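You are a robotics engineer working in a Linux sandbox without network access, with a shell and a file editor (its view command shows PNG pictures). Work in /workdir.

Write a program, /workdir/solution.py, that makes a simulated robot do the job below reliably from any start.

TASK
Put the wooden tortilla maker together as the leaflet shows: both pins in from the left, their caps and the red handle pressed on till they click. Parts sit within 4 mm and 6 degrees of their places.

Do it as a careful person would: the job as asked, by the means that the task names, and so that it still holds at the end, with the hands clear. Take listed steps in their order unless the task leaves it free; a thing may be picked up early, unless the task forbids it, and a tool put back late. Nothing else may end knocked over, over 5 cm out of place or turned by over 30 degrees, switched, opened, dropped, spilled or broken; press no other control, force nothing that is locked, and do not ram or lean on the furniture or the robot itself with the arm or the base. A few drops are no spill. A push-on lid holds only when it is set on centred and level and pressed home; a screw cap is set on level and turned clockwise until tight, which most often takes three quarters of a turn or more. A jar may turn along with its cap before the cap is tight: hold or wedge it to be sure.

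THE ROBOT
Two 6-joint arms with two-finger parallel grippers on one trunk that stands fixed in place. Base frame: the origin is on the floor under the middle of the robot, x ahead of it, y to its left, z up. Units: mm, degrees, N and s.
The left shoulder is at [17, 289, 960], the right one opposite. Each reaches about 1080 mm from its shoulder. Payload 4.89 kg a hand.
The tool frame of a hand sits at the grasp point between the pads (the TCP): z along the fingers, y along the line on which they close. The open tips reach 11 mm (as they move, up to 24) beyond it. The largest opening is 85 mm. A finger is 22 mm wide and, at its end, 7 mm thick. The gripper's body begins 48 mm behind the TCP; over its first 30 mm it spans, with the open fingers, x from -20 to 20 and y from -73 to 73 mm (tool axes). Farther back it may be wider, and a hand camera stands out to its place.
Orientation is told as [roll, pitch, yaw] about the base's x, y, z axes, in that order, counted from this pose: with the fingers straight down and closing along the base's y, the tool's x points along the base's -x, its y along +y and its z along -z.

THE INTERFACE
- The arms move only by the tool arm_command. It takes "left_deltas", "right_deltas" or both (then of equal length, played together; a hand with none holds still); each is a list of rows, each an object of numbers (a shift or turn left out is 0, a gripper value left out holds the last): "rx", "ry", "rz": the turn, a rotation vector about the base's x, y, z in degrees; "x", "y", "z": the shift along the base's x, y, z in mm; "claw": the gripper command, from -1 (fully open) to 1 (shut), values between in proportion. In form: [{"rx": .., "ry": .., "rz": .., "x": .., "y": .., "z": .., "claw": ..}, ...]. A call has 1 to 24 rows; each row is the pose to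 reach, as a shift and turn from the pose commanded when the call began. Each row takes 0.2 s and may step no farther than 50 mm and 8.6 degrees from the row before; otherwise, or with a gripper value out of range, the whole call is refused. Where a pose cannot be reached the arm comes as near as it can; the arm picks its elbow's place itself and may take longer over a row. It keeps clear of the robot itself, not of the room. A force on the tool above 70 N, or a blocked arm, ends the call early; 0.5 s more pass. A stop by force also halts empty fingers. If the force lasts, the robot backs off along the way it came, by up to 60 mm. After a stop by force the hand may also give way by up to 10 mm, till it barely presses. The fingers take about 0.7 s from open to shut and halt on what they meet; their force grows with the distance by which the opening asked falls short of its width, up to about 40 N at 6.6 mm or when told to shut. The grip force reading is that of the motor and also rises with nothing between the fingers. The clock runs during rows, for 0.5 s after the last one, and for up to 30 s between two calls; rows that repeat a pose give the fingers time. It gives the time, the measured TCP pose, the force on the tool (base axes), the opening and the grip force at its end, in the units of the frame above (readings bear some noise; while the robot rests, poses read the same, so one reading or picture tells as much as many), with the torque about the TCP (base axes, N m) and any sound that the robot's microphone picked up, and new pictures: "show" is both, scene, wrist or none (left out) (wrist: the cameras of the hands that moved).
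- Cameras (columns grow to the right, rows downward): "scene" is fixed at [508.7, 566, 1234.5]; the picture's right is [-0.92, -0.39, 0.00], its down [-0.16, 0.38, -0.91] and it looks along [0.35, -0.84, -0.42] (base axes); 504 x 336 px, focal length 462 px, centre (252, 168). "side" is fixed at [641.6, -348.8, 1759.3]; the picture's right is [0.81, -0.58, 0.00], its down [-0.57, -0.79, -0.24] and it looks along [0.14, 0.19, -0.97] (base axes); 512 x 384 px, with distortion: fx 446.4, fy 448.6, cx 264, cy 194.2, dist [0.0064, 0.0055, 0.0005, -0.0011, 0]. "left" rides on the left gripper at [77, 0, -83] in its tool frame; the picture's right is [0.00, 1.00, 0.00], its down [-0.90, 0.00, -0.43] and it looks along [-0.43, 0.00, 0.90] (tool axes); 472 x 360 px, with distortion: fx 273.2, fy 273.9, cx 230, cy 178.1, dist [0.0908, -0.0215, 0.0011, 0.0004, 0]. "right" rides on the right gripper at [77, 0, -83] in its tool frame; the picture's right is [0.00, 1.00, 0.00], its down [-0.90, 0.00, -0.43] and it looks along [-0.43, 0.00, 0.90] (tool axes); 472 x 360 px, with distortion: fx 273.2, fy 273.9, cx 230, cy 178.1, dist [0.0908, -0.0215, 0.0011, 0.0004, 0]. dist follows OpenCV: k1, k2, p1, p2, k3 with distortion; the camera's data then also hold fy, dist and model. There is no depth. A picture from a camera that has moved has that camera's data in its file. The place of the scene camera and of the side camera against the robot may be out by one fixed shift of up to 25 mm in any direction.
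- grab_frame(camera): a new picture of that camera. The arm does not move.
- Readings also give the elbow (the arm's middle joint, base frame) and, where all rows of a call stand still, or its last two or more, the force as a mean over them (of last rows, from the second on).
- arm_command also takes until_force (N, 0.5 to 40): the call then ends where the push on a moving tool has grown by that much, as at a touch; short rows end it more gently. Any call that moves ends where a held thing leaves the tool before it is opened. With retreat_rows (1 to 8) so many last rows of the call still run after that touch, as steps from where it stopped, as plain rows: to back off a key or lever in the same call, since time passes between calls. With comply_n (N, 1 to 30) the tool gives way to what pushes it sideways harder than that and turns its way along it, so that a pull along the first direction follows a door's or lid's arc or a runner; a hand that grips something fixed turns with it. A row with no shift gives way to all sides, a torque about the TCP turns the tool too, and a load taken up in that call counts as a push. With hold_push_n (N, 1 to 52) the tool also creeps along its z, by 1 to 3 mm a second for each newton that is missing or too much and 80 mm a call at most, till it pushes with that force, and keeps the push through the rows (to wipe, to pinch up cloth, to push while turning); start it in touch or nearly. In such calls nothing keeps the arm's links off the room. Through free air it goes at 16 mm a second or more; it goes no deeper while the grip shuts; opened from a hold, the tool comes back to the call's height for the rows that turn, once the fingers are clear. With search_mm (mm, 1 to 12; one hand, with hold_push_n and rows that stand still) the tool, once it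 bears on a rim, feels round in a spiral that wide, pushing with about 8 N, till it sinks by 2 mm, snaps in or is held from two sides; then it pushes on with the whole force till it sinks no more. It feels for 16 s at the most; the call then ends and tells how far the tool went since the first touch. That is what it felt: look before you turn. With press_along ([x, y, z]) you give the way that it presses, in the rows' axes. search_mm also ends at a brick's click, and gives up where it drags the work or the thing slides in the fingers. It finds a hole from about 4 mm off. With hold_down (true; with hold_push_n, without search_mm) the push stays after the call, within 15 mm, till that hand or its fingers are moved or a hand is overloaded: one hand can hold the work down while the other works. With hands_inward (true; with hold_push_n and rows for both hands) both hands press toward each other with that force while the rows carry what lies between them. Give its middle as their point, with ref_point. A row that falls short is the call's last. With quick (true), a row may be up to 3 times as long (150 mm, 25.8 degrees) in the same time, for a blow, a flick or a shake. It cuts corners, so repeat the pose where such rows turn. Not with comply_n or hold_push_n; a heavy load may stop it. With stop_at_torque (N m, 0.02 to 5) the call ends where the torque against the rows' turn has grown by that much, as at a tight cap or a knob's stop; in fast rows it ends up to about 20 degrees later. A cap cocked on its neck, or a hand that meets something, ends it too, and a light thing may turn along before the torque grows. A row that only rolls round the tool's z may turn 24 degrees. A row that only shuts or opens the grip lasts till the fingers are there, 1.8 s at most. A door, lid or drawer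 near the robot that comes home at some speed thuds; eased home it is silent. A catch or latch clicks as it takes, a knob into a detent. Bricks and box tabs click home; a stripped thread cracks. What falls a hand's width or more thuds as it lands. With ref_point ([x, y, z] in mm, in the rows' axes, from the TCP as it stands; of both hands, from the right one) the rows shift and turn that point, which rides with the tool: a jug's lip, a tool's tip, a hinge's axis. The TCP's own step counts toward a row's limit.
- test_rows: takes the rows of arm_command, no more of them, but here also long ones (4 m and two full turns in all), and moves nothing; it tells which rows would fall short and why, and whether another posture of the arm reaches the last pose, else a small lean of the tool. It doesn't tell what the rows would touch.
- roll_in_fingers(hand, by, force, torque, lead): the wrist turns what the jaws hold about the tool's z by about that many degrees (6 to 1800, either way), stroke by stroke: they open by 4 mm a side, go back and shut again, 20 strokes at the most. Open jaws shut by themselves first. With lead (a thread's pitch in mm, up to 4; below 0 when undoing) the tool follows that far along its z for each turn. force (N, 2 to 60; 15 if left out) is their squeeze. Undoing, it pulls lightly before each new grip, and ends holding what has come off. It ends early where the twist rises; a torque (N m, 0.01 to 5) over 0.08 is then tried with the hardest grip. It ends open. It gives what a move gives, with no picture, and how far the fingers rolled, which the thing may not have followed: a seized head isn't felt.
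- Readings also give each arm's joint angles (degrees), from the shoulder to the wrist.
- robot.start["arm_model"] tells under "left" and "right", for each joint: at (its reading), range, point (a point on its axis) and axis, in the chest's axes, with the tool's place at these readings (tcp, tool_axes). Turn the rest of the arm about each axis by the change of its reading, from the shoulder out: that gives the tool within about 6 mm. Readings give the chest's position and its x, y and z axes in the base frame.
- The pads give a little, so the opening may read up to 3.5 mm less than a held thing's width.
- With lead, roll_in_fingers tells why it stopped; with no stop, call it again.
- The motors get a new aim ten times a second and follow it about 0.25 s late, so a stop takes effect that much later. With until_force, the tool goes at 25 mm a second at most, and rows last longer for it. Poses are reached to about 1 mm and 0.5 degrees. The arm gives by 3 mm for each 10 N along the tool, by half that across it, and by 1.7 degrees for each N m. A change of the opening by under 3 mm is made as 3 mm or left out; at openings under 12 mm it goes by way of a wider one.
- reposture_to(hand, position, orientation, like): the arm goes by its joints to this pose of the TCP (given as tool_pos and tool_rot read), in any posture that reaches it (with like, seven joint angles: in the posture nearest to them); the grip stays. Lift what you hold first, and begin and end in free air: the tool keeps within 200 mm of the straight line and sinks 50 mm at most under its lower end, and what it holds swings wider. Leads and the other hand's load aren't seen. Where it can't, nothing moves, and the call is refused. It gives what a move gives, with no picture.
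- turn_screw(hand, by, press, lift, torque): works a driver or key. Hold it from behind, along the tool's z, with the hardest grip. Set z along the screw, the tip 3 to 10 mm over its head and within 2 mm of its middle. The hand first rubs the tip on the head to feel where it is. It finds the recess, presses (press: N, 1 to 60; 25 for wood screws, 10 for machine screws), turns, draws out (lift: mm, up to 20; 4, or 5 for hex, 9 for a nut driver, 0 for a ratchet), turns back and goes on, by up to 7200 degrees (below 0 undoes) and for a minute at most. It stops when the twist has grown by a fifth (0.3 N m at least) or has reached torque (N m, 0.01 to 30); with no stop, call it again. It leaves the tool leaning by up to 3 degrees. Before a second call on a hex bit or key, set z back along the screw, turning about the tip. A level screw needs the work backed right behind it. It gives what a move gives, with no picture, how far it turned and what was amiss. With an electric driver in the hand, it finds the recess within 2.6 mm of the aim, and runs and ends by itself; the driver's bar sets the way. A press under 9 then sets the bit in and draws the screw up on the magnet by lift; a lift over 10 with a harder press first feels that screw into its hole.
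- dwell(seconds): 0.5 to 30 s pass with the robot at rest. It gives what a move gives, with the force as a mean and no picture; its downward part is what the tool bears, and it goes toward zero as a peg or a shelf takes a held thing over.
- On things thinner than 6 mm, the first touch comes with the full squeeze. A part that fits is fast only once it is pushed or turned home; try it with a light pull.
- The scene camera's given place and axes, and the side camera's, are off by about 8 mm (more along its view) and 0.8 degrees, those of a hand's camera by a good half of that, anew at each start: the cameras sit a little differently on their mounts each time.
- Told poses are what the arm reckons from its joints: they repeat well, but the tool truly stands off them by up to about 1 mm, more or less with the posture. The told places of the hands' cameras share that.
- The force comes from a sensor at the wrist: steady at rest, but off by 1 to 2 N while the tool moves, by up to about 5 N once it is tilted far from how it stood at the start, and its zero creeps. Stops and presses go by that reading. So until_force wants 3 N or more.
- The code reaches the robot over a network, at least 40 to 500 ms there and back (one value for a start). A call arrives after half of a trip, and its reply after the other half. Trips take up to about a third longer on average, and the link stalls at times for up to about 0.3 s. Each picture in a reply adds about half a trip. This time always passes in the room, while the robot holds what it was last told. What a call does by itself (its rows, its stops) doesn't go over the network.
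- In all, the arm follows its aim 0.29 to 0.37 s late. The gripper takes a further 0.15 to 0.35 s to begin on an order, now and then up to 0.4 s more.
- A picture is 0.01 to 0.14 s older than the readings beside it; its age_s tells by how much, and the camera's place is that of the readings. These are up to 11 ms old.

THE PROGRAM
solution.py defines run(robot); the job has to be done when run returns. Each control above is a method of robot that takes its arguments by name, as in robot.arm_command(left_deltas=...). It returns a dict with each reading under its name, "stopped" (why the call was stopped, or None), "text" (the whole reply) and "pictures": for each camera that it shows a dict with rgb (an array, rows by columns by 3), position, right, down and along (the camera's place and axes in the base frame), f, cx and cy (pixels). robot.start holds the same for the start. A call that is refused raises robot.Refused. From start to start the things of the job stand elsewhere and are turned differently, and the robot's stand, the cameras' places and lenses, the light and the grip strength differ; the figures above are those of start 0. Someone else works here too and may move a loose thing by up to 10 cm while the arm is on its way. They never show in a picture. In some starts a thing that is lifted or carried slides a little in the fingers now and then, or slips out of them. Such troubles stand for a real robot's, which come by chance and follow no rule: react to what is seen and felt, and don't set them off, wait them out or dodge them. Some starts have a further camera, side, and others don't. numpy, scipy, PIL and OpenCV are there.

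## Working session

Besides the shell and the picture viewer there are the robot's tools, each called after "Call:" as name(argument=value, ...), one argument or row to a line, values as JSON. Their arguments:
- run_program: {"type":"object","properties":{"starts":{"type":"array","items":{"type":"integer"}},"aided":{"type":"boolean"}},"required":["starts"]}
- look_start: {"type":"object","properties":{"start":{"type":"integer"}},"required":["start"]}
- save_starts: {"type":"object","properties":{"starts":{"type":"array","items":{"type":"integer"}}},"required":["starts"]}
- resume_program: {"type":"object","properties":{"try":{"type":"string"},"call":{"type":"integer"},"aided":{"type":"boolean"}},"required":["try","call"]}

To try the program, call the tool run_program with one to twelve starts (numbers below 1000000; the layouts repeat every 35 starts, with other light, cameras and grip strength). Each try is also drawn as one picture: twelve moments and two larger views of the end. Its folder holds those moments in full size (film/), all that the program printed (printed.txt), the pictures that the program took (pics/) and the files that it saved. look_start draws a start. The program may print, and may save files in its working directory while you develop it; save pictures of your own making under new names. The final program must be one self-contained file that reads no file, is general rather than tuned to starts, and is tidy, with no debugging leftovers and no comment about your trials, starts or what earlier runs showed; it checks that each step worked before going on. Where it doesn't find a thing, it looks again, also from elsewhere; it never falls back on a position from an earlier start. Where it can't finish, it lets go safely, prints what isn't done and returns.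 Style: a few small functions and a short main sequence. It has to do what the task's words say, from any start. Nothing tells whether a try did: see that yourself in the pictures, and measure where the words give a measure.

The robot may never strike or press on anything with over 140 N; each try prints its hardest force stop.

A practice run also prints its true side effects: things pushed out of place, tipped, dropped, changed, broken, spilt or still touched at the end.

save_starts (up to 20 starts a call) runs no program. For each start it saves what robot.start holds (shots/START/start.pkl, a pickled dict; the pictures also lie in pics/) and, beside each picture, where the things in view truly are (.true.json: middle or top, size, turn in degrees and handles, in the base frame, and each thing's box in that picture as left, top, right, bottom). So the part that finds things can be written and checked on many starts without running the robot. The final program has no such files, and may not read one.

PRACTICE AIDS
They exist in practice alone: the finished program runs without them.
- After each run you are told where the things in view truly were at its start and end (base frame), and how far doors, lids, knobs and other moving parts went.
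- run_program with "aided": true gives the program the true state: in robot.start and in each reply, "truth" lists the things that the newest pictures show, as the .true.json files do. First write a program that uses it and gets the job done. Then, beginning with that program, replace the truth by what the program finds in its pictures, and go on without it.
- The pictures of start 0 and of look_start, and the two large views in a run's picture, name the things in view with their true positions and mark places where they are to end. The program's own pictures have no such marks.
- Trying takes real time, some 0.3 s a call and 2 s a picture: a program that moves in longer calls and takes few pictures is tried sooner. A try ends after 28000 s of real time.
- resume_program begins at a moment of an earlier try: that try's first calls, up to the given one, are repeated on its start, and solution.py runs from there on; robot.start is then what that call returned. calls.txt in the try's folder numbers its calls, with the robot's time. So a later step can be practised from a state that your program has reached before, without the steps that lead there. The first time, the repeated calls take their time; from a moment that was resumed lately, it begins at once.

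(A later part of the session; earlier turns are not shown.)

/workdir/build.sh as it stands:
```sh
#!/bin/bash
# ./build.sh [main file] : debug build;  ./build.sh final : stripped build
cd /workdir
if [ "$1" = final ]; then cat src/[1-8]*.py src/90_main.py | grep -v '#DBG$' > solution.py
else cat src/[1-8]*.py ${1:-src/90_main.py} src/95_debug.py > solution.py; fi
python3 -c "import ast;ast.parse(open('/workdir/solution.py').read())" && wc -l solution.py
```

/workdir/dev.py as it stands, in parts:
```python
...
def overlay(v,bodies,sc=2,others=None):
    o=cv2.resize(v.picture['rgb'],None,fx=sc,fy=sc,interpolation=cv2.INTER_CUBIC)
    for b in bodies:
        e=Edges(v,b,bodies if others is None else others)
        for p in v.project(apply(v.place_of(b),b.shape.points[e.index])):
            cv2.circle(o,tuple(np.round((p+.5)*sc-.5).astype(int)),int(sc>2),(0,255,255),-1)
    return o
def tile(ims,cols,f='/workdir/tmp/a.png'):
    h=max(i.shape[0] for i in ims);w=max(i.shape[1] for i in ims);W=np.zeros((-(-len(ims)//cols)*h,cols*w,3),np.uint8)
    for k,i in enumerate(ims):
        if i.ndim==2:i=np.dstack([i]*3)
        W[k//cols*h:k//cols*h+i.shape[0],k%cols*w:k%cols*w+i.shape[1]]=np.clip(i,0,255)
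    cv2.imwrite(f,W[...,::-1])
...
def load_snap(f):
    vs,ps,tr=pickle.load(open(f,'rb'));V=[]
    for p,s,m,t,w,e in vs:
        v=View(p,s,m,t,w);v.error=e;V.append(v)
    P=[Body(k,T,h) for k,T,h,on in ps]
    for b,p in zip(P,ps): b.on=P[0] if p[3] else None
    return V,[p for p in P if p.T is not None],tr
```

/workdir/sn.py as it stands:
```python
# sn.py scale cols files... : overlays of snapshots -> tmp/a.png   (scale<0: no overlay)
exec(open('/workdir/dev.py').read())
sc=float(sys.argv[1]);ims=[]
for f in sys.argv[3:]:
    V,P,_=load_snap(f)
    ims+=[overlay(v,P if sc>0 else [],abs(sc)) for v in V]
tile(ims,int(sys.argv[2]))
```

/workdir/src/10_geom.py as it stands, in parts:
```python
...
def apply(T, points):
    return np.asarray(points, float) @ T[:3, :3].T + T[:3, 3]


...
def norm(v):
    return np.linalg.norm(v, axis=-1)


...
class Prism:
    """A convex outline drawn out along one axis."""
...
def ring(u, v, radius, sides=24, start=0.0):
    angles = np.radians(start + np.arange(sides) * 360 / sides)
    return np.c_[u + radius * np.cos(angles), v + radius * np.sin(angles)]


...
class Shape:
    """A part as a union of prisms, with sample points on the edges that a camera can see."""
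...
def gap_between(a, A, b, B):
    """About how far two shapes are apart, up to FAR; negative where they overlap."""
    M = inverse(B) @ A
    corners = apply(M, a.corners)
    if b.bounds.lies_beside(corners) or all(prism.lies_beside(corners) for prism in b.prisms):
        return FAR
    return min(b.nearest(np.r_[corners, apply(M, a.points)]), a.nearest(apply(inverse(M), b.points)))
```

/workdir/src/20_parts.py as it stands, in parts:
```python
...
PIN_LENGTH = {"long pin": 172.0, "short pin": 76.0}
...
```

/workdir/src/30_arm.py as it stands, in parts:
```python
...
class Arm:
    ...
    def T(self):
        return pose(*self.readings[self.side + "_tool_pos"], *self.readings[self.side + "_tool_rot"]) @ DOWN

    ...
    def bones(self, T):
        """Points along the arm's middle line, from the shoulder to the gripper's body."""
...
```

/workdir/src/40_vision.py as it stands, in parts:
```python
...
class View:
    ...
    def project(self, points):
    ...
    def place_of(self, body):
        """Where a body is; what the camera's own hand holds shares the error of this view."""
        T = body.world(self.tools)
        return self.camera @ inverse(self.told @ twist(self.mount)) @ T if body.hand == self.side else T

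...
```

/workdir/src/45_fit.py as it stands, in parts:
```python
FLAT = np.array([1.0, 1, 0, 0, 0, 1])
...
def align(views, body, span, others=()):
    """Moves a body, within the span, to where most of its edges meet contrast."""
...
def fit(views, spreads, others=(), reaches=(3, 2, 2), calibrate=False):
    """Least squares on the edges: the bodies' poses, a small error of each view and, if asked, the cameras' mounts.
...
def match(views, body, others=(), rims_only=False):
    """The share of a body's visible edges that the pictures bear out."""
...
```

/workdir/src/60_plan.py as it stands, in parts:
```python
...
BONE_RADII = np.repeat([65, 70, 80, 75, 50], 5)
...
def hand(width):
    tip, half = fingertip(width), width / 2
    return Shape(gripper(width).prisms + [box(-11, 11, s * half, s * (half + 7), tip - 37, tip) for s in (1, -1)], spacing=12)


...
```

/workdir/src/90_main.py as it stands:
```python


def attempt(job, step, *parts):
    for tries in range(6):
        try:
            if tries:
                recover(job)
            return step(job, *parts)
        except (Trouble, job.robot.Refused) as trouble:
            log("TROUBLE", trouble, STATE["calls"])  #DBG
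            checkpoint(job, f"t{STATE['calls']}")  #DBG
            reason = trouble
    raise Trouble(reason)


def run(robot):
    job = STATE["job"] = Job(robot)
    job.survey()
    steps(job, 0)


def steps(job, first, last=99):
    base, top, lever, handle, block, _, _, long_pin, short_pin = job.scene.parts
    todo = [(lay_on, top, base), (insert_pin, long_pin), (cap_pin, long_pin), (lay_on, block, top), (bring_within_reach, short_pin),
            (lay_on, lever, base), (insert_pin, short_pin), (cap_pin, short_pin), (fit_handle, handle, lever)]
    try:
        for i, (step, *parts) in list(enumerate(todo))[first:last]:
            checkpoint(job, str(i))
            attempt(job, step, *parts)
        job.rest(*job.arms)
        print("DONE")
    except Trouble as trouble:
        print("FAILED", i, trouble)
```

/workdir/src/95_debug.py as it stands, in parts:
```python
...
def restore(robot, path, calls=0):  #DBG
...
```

Call:
resume_program(
  try="021_start44",
  call=180,
  aided=true,
)

```text
start 44: the program ran to its end; ended at 512 s after 24 calls; force stops 0; side effects: tortilla lever is still touched; picture: runs/022_start44/film.png
truly, at the start (base frame, mm): bottom board middle [907.0, -283.0, 788.0], turned -90.0 degrees; top board middle [900.0, -71.0, 757.0], turned -89.0 degrees; pressure block middle [688.0, -100.0, 751.0], turned 14.0 degrees; wooden lever middle [910.0, -434.0, 752.0], turned -88.0 degrees; long pin middle [766.0, -320.0, 747.0], turned 91.0 degrees; short pin middle [903.0, -528.0, 747.0], turned 86.0 degrees; pin cap middle [684.0, -335.0, 749.0], turned 166.0 degrees; pin cap middle [859.0, -564.0, 749.0], turned 148.0 degrees; lever handle middle [748.0, -530.0, 754.0], turned 147.0 degrees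; red tape gun middle [816.0, 114.0, 769.0], turned 10.0 degrees; brown carton right bottom flap middle [696.0, 305.0, 744.0], turned to -0.0 degrees (shut 90.0, open 0.0); brown carton back bottom flap middle [692.0, 343.0, 751.0], turned to 0.0 degrees (shut 90.0, open 0.0); brown carton right wall middle [782.0, 305.0, 744.0], turned to 2.0 degrees (shut 90.0, open 0.0); brown carton back wall middle [782.0, 343.0, 751.0], turned to 178.0 degrees (shut 90.0, open 0.0)
truly, at the end (base frame, mm): bottom board middle [800.0, -203.0, 788.0], turned -89.0 degrees; top board middle [784.0, -204.0, 782.0], turned -89.0 degrees; pressure block middle [781.0, -205.0, 795.0], turned -89.0 degrees; wooden lever middle [796.0, -203.0, 822.0], turned -89.0 degrees; long pin middle [701.0, -204.0, 777.0], turned 1.0 degrees; short pin middle [903.0, -528.0, 747.0], turned 86.0 degrees; pin cap middle [702.0, -294.0, 777.0], turned 1.0 degrees; pin cap middle [859.0, -564.0, 749.0], turned 148.0 degrees; lever handle middle [748.0, -530.0, 754.0], turned 147.0 degrees; tortilla maker leaflet middle [1150.0, -237.0, 873.0], turned -93.0 degrees; red tape gun middle [816.0, 114.0, 769.0], turned 10.0 degrees
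truly, parts that move: brown carton right bottom flap turns from 90 (shut) to 0 (open) degrees: -0 at the start, -0 to -0 on the way, -0 at the end; brown carton back bottom flap turns from 90 (shut) to 0 (open) degrees: 0 at the start, 0 to 0 on the way, 0 at the end; brown carton right wall turns from 90 (shut) to 0 (open) degrees: 2 at the start, 2 to 2 on the way, 2 at the end; brown carton back wall turns from 90 (shut) to 0 (open) degrees: 178 at the start, 178 to 178 on the way, 178 at the end; brown carton front bottom flap turns from 90 (shut) to 0 (open) degrees: 0 at the start, 0 to 0 on the way, 0 at the end; brown carton left bottom flap turns from 90 (shut) to 0 (open) degrees: 0 at the start, 0 to 0 on the way, 0 at the end; brown carton left wall turns from 90 (shut) to 0 (open) degrees: 2 at the start, 2 to 2 on the way, 2 at the end; brown carton right top flap turns from 90 (shut) to 0 (open) degrees: -0 at the start, -0 to -0 on the way, -0 at the end
(0, 0, 20) (0.6 0.1 20.0 | 0.5 -0.3 -0.3) [-0.1  0.3 -0.9] [-0.05 -0.03  0.  ] False
(0, 0, 16) (0.7 0.2 16.2 | 0.5 -0.3 -0.2) [ 0.   0.4 -0.2] [-0.04 -0.02  0.  ] False
(0, 0, 14) (0.7 0.3 14.8 | 0.5 -0.3 -0.2) [ 0.   0.  -0.4] [ 0.01 -0.03  0.01] False
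(0, 0, 13) (0.6 0.3 13.3 | 0.5 -0.3 -0.2) [-0.1 -0.1 -0.1] [ 0.03 -0.04  0.01] False
(0, 0, 12) (-0.3 0.1 12.2 | 0.5 -0.3 -0.2) [ 0.5  0.3 -0.4] [-0.03  0.04  0.01] False
(0, 0, 11) (-0.2 0.1 11.9 | 0.5 -0.3 -0.2) [ 0.3  0.3 -0.6] [-0.04  0.03  0.  ] False
(0, 0, 10) (-0.2 -0.1 11.4 | 0.4 -0.1 -0.3) [0.6 0.4 2.4] [-0.07  0.16  0.  ] False
(0, 0, 9) (0.0 0.0 10.3 | 0.4 0.3 -0.2) [-1.   0.1  5.3] [-0.14  0.32  0.02] False
(0, 0, 18) (-0.0 -0.2 18.5 | 0.5 -0.3 -0.3) [ 0.5  0.5 -0.9] [-0.06  0.05 -0.01] False
(-5, 0, 18) (-4.6 0.1 18.3 | 0.5 -0.3 -0.2) [ 0.5  0.2 -0.6] [-0.01  0.06 -0.01] False
(-5, 0, 14) (-4.4 -0.1 14.6 | 0.5 -0.3 -0.3) [ 0.5  0.4 -0.4] [-0.04  0.04  0.01] False
(-5, 0, 12) (-4.2 -0.1 12.0 | 0.5 -0.3 -0.3) [ 0.4  0.5 -0.1] [-0.06  0.02  0.02] False
(-5, 0, 10) (-4.4 -0.2 10.7 | 0.5 -0.3 -0.3) [ 0.4  0.4 -0.1] [-0.04  0.03  0.01] False
(-5, 0, 8) (-4.3 -0.2 10.1 | 0.4 -0.0 -0.3) [0.5 0.3 4.1] [-0.06  0.27  0.01] False
(-5, 0, 5) (-5.0 -0.1 8.8 | 0.4 0.2 -0.3) [0.4 0.5 7.7] [-0.12  0.43  0.  ] False
(-5, 0, 2) (-4.3 -0.0 5.7 | 0.3 0.3 -0.3) [0.5 0.1 8. ] [-0.09  0.49  0.01] False
(-3, 0, 1.5) (-3.1 0.2 4.9 | 0.3 0.3 -0.2) [ 0.2 -0.1  7.8] [-0.16  0.46  0.02] False
(-2, 0, 1.5) (-2.8 -0.0 4.1 | 0.4 0.5 -0.3) [-2.7  1.3  7.2] [-0.14  0.52 -0.07] False
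(-1, 0, 1.5) (-2.0 -0.2 3.3 | 0.4 0.5 -0.4) [-3.9  1.   6.8] [-0.17  0.5  -0.06] False
(0, 0, 1.5) (-1.1 -0.3 3.6 | 0.4 0.4 -0.3) [-3.1  0.9  6.3] [-0.1   0.45 -0.02] False
(1, 0, 1.5) (0.4 0.1 3.6 | 0.3 0.4 -0.3) [-2.9 -0.2  5.9] [-0.18  0.44  0.01] False
(2, 0, 1.5) (1.7 -0.0 3.7 | 0.4 0.4 -0.3) [-2.6  0.8  5.5] [-0.12  0.46 -0.04] False
(3, 0, 1.5) (1.8 -0.0 3.8 | 0.4 0.3 -0.3) [-2.5  0.9  5. ] [-0.14  0.38 -0.04] False
[('bottom board', {'name': 'bottom board', 'centre': [800.0, -203.0, 788.0], 'size': [160.0, 226.0, 95.0], 'yaw': -89.0, 'tilt': 0, 'foot_top_z': [740.0, 835.0]}), ('wooden lever', {'name': 'wooden lever', 'centre': [796.0, -203.0, 822.0], 'size': [24.0, 24.0, 224.0], 'yaw': -89.0, 'tilt': 96, 'foot_top_z': [799.0, 845.0]}), ('lever handle', {'name': 'lever handle', 'centre': [748.0, -530.0, 754.0], 'size': [28.0, 28.0, 62.0], 'yaw': 147.0, 'tilt': 90, 'foot_top_z': [740.0, 768.0]})]
```

```bash
cd /workdir
python3 sn.py 2 2 runs/021_start36/s033_shortpin.pkl runs/021_start36/s034_shortpin.pkl; cat dev.py; cat > tmp/m2.py <<'EOF'


def run(robot):
    job = restore(robot, "/workdir/runs/021_start44/cp_t184.pkl", 184)
    l, r = job.arms
    D = norm(l.bones(l.T)[:, None] - r.bones(r.T))
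    G = D - BONE_RADII[:, None] - BONE_RADII
    i = np.unravel_index(G.argmin(), G.shape)
    print(G.min(), i, D[i], l.bones(l.T)[i[0]], r.bones(r.T)[i[1]], gap_between(hand(85), l.T, hand(24), r.T))
    print(l.bones(l.T)[::5], r.bones(r.T)[::5])
    print(robot.start["text"])
    for c in ("scene", "side"):
        try: robot.grab_frame(camera=c)
        except Exception as e: print(e)
EOF
./build.sh tmp/m2.py
```

```text
import glob,pickle,sys,time,json
for _f in sorted(glob.glob('/workdir/src/[1-8]*.py')): exec(compile(open(_f).read(),_f,'exec'))
NAMES={'bottom board':'bottom board','top board':'top board','pressure block':'block','wooden lever':'lever','long pin':'long pin','short pin':'short pin','pin cap':'cap','lever handle':'handle'}
def true_bodies(things):
    out=[]
    for t in things:
        k=NAMES.get(t['name'])
        if not k: continue
        x,y,z=t['centre'];w=t['yaw']
        if k=='bottom board':T=pose(x,y,740,yaw=w+90)
        elif k=='top board':T=pose(x,y,740,yaw=w+90)@pose(-82.5)
        elif k=='block':T=pose(x,y,740,yaw=w+90)
        elif k=='lever':T=pose(x,y,752,yaw=w+90)@pose(100)
        elif k=='long pin':T=pose(x,y,746.7,0,1.7,w+180)@pose(-79)
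        elif k=='short pin':T=pose(x,y,747,0,3.8,w+180)@pose(-31)
        else:T=pose(x,y,z,yaw=w-90)
        out.append(Body(k,T))
    return out
def load_survey(d):
    M={'left':np.zeros(6),'right':np.zeros(6)};V=[]
    for s,p,r,t in pickle.load(open(d+'/survey.pkl','rb')):
        V.append(View(p,s,M[s],{a:pose(*r[a+'_tool_pos'],*r[a+'_tool_rot'])@DOWN for a in M},{a:r[a+'_gripper_width'] for a in M}))
    n=int(d.split('start')[1])
    return V,true_bodies(json.load(open(f'/workdir/shots/{n%35}/pics/000_scene.true.json'))['things'])
def overlay(v,bodies,sc=2,others=None):
    o=cv2.resize(v.picture['rgb'],None,fx=sc,fy=sc,interpolation=cv2.INTER_CUBIC)
    for b in bodies:
        e=Edges(v,b,bodies if others is None else others)
        for p in v.project(apply(v.place_of(b),b.shape.points[e.index])):
            cv2.circle(o,tuple(np.round((p+.5)*sc-.5).astype(int)),int(sc>2),(0,255,255),-1)
    return o
def tile(ims,cols,f='/workdir/tmp/a.png'):
    h=max(i.shape[0] for i in ims);w=max(i.shape[1] for i in ims);W=np.zeros((-(-len(ims)//cols)*h,cols*w,3),np.uint8)
    for k,i in enumerate(ims):
        if i.ndim==2:i=np.dstack([i]*3)
        W[k//cols*h:k//cols*h+i.shape[0],k%cols*w:k%cols*w+i.shape[1]]=np.clip(i,0,255)
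    cv2.imwrite(f,W[...,::-1])
def log(*a):
    if VERB: print(*a)
VERB=False
def err(b,B):
    t=min((t for t in B if t.kind==b.kind),key=lambda t:norm(t.T[:3,3]-b.T[:3,3]))
    d=apply(b.T,b.shape.middle)-apply(t.T,t.shape.middle);a=wrap(heading(b.T)-heading(t.T))
    if b.kind in('block','cap','handle'):a=wrap(2*a)/2
    return f'{d[0]:.1f},{d[1]:.1f},{a:.0f}'
vlog=log
def truth_error(p):return ''
def survey(n):
    V,B=load_survey(f'/workdir/runs/007_start{n}')
    st=pickle.load(open(f'/workdir/shots/{n}/start.pkl','rb'))
    for v in V:
        s=v.side;C=inverse(pose(*st[s+'_tool_pos'],*st[s+'_tool_rot'])@DOWN)@View(st['pictures'][s],s,0,{},{}).told;v.tools[s]=v.told@inverse(C)
    return V,B
np.set_printoptions(precision=2, suppress=True, linewidth=200)
def delta(A, B): M = inverse(A) @ B; return "(" + " ".join(f"{v:.1f}" for v in M[:3, 3]) + " | " + " ".join(f"{v:.1f}" for v in turn_between(np.eye(4), M)) + ")"
def load_snap(f):
    vs,ps,tr=pickle.load(open(f,'rb'));V=[]
    for p,s,m,t,w,e in vs:
        v=View(p,s,m,t,w);v.error=e;V.append(v)
    P=[Body(k,T,h) for k,T,h,on in ps]
    for b,p in zip(P,ps): b.on=P[0] if p[3] else None
    return V,[p for p in P if p.T is not None],tr
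1584 solution.py
```

View /workdir/tmp/a.png

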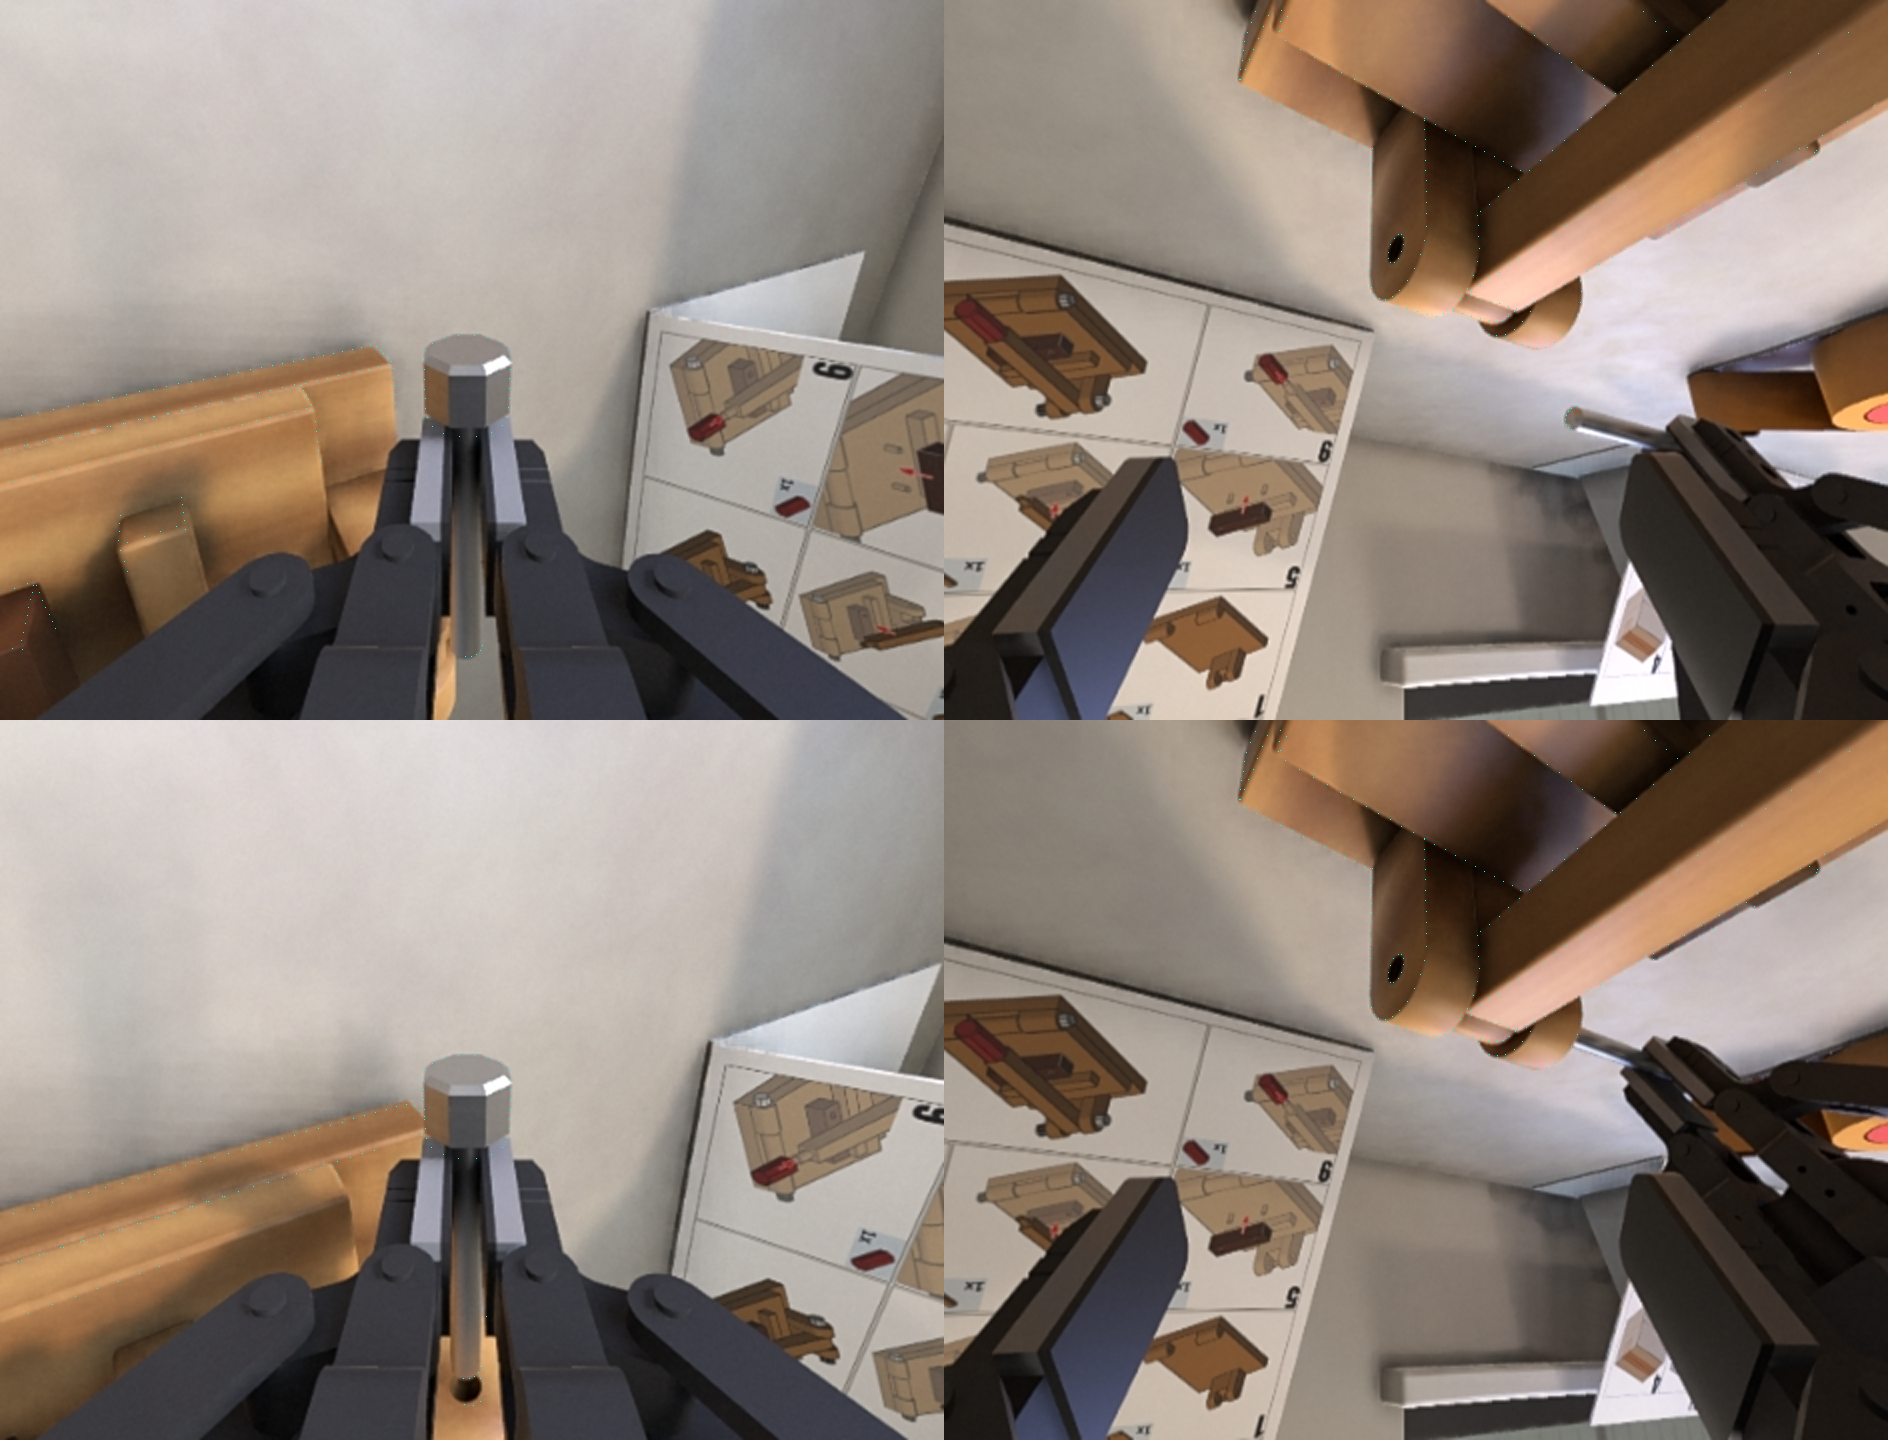

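Call:
resume_program(
  try="021_start44",
  call=184,
)

```text
start 44: the program ran to its end; ended at 489 s after 2 calls; force stops 0; side effects: tortilla lever is still touched; picture: runs/023_start44/film.png
truly, at the start (base frame, mm): bottom board middle [907.0, -283.0, 788.0], turned -90.0 degrees; top board middle [900.0, -71.0, 757.0], turned -89.0 degrees; pressure block middle [688.0, -100.0, 751.0], turned 14.0 degrees; wooden lever middle [910.0, -434.0, 752.0], turned -88.0 degrees; long pin middle [766.0, -320.0, 747.0], turned 91.0 degrees; short pin middle [903.0, -528.0, 747.0], turned 86.0 degrees; pin cap middle [684.0, -335.0, 749.0], turned 166.0 degrees; pin cap middle [859.0, -564.0, 749.0], turned 148.0 degrees; lever handle middle [748.0, -530.0, 754.0], turned 147.0 degrees; red tape gun middle [816.0, 114.0, 769.0], turned 10.0 degrees; brown carton right bottom flap middle [696.0, 305.0, 744.0], turned to -0.0 degrees (shut 90.0, open 0.0); brown carton back bottom flap middle [692.0, 343.0, 751.0], turned to 0.0 degrees (shut 90.0, open 0.0); brown carton right wall middle [782.0, 305.0, 744.0], turned to 2.0 degrees (shut 90.0, open 0.0); brown carton back wall middle [782.0, 343.0, 751.0], turned to 178.0 degrees (shut 90.0, open 0.0)
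truly, at the end (base frame, mm): bottom board middle [800.0, -203.0, 788.0], turned -89.0 degrees; top board middle [783.0, -204.0, 782.0], turned -89.0 degrees; pressure block middle [781.0, -205.0, 795.0], turned -89.0 degrees; wooden lever middle [792.0, -204.0, 826.0], turned -89.0 degrees; long pin middle [700.0, -204.0, 777.0], turned 1.0 degrees; short pin middle [903.0, -528.0, 747.0], turned 86.0 degrees; pin cap middle [702.0, -294.0, 777.0], turned 1.0 degrees; pin cap middle [859.0, -564.0, 749.0], turned 148.0 degrees; lever handle middle [748.0, -530.0, 754.0], turned 147.0 degrees; tortilla maker leaflet middle [1150.0, -237.0, 873.0], turned -93.0 degrees; red tape gun middle [816.0, 114.0, 769.0], turned 10.0 degrees
truly, parts that move: brown carton right bottom flap turns from 90 (shut) to 0 (open) degrees: -0 at the start, -0 to -0 on the way, -0 at the end; brown carton back bottom flap turns from 90 (shut) to 0 (open) degrees: 0 at the start, 0 to 0 on the way, 0 at the end; brown carton right wall turns from 90 (shut) to 0 (open) degrees: 2 at the start, 2 to 2 on the way, 2 at the end; brown carton back wall turns from 90 (shut) to 0 (open) degrees: 178 at the start, 178 to 178 on the way, 178 at the end
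16.722875035321266 (np.int64(24), np.int64(14)) 146.72287503532127 [ 675.42  -87.11 1149.31] [ 716.21 -213.7  1087.35] 22.0
[[ 269.35  307.82 1292.27]
 [ 443.89  214.13 1242.57]
 [ 618.44  120.43 1192.87]
 [ 555.08    2.41 1192.87]
 [ 628.64  -37.08 1247.84]] [[ 354.5  -387.84 1241.3 ]
 [ 542.59 -367.43 1164.32]
 [ 730.68 -347.02 1087.35]
 [ 716.21 -213.7  1087.35]
 [ 815.62 -202.91 1087.86]]
time_s: 487.7
left_tool_pos: [723.0, -138.0, 1049.1]
left_tool_rot: [-0.7, -34.8, -45.7]
left_force: [-1.3, 0.5, -0.5]
left_ft_torque: [-0.1, -0.16, -0.09]
left_gripper_width: 84.7
left_grip_force: 0.1
left_joint angles: [28.2, 37.1, 0.0, 68.6, 139.1, 79.4, -14.6]
left_elbow: [283.1, 293.1, 1299.0]
left hand out of reach, approached as far as the arm can: row 8 (row 8: the arm would meet the other arm; short by 7.0 mm and 3.0 degrees)
right_tool_pos: [816.9, -203.3, 845.8]
right_tool_rot: [-0.1, -0.3, 1.5]
right_force: [0.4, 0.5, -0.7]
right_ft_torque: [-0.05, 0.04, 0.01]
right_gripper_width: 24.1
right_grip_force: 34.9
right_joint angles: [6.2, 48.0, 0.0, 65.7, 114.0, 90.1, 4.8]
right_elbow: [373.0, -379.1, 1244.0]
left joints allow a turn about the tool's z of: [70.0, 0.0]
chest position: [-0.0, 0.2, 960.0]
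chest axes: [[1.0, 0.0, 0.0001], [0.0, 1.0, 0.0], [-0.0001, 0.0, 1.0]]
```

```bash
cd /workdir && cat > tmp/head.py <<'EOF'
exec(open('/workdir/dev.py').read())
def pin2(length, r, ch, tip, head=14):
    k=1/np.cos(np.pi/8)
    return Shape([Prism(0, 0, length - tip, ring(0, 0, 4, 16)), Prism(0, ch-head, 0, ring(0, 0, r*k, 8, 22.5)), Prism(0, -head, ch-head, ring(0, 0, (r-ch)*k, 8, 22.5))], spacing=2.5, outline_only=True)
fs=[]
for d in sorted(glob.glob('runs/021_start*')):
    for k in ('longpin','shortpin'):
        fs+=sorted(glob.glob(d+f'/s*_{k}.pkl'))[:1]
ims=[]
for f in fs:
    out=[]
    for prm in (None,(8,1.5,2),(8.5,1.5,2),(9,1.5,2),(9,1,2),(9,2,2),(9.5,1.5,2)):
        V,P,_=load_snap(f);p=[b for b in P if b.hand][0]
        if prm:p.shape=pin2(PIN_LENGTH[p.kind],*prm)
        S=np.array([8.0, 0.3, 6.0, 0.6, 10.0, 0.6])
        align(V,p,S,P);fit(V,{p:S,P[0]:FLAT},P,(8,5,3,2,2))
        x=-p.T[0,3]/p.T[0,0]
        out.append(f"{match(V,p,P):.2f} x{x:.1f} z{apply(p.T,(x,0,0))[2]:.1f} a{np.degrees(np.arcsin(p.T[2,0])):.1f}")
        if prm==(9,1.5,2):
            u,v=V[0].project(apply(V[0].place_of(p),(-7,0,0))).astype(int)
            if v>35: ims.append(overlay(V[0],P,6)[6*(v-35):6*(v+35),6*(u-35):6*(u+35)])
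    print(f[9:],' | '.join(out))
tile(ims,4)
EOF
python3 tmp/head.py
```

```text
start36/s014_longpin.pkl 0.72 x106.3 z21.5 a10.3 | 0.72 x106.3 z21.5 a10.3 | 0.72 x106.3 z21.5 a10.3 | 0.72 x106.3 z21.5 a10.3 | 0.72 x106.3 z21.5 a10.3 | 0.72 x106.3 z21.5 a10.3 | 0.72 x106.3 z21.5 a10.3
start36/s033_shortpin.pkl 0.68 x16.4 z14.5 a2.8 | 0.56 x17.3 z15.5 a2.6 | 0.63 x16.2 z16.7 a0.4 | 0.64 x15.8 z17.5 a-0.4 | 0.59 x15.4 z17.1 a-0.3 | 0.67 x15.9 z17.5 a-0.4 | 0.53 x14.2 z19.3 a-3.5
start44/s007_longpin.pkl 0.81 x106.3 z19.5 a0.7 | 0.81 x106.3 z19.5 a0.7 | 0.81 x106.3 z19.5 a0.7 | 0.81 x106.3 z19.5 a0.7 | 0.81 x106.3 z19.5 a0.7 | 0.81 x106.3 z19.5 a0.7 | 0.81 x106.3 z19.5 a0.7
start49/s006_longpin.pkl 0.81 x103.6 z21.7 a9.3 | 0.81 x103.6 z21.7 a9.3 | 0.81 x103.6 z21.7 a9.3 | 0.81 x103.6 z21.7 a9.3 | 0.81 x103.6 z21.7 a9.3 | 0.81 x103.6 z21.7 a9.3 | 0.81 x103.6 z21.7 a9.3
start49/s025_shortpin.pkl 0.61 x14.8 z17.4 a-0.4 | 0.50 x15.9 z16.3 a0.0 | 0.62 x15.5 z17.1 a-0.5 | 0.71 x15.0 z17.9 a-1.0 | 0.73 x14.7 z18.1 a-1.1 | 0.68 x15.2 z17.7 a-0.8 | 0.57 x13.9 z19.6 a-2.2
start50/s010_longpin.pkl 0.77 x106.2 z22.1 a8.9 | 0.77 x106.2 z22.1 a8.9 | 0.77 x106.2 z22.1 a8.9 | 0.77 x106.2 z22.1 a8.9 | 0.77 x106.2 z22.1 a8.9 | 0.77 x106.2 z22.1 a8.9 | 0.77 x106.2 z22.1 a8.9
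start50/s030_shortpin.pkl 0.62 x14.7 z17.5 a0.1 | 0.34 x16.6 z15.6 a1.0 | 0.63 x15.5 z17.1 a-0.0 | 0.71 x14.9 z18.0 a-0.6 | 0.68 x14.6 z18.2 a-0.6 | 0.69 x15.2 z17.8 a-0.5 | 0.48 x13.2 z20.8 a-2.0
```

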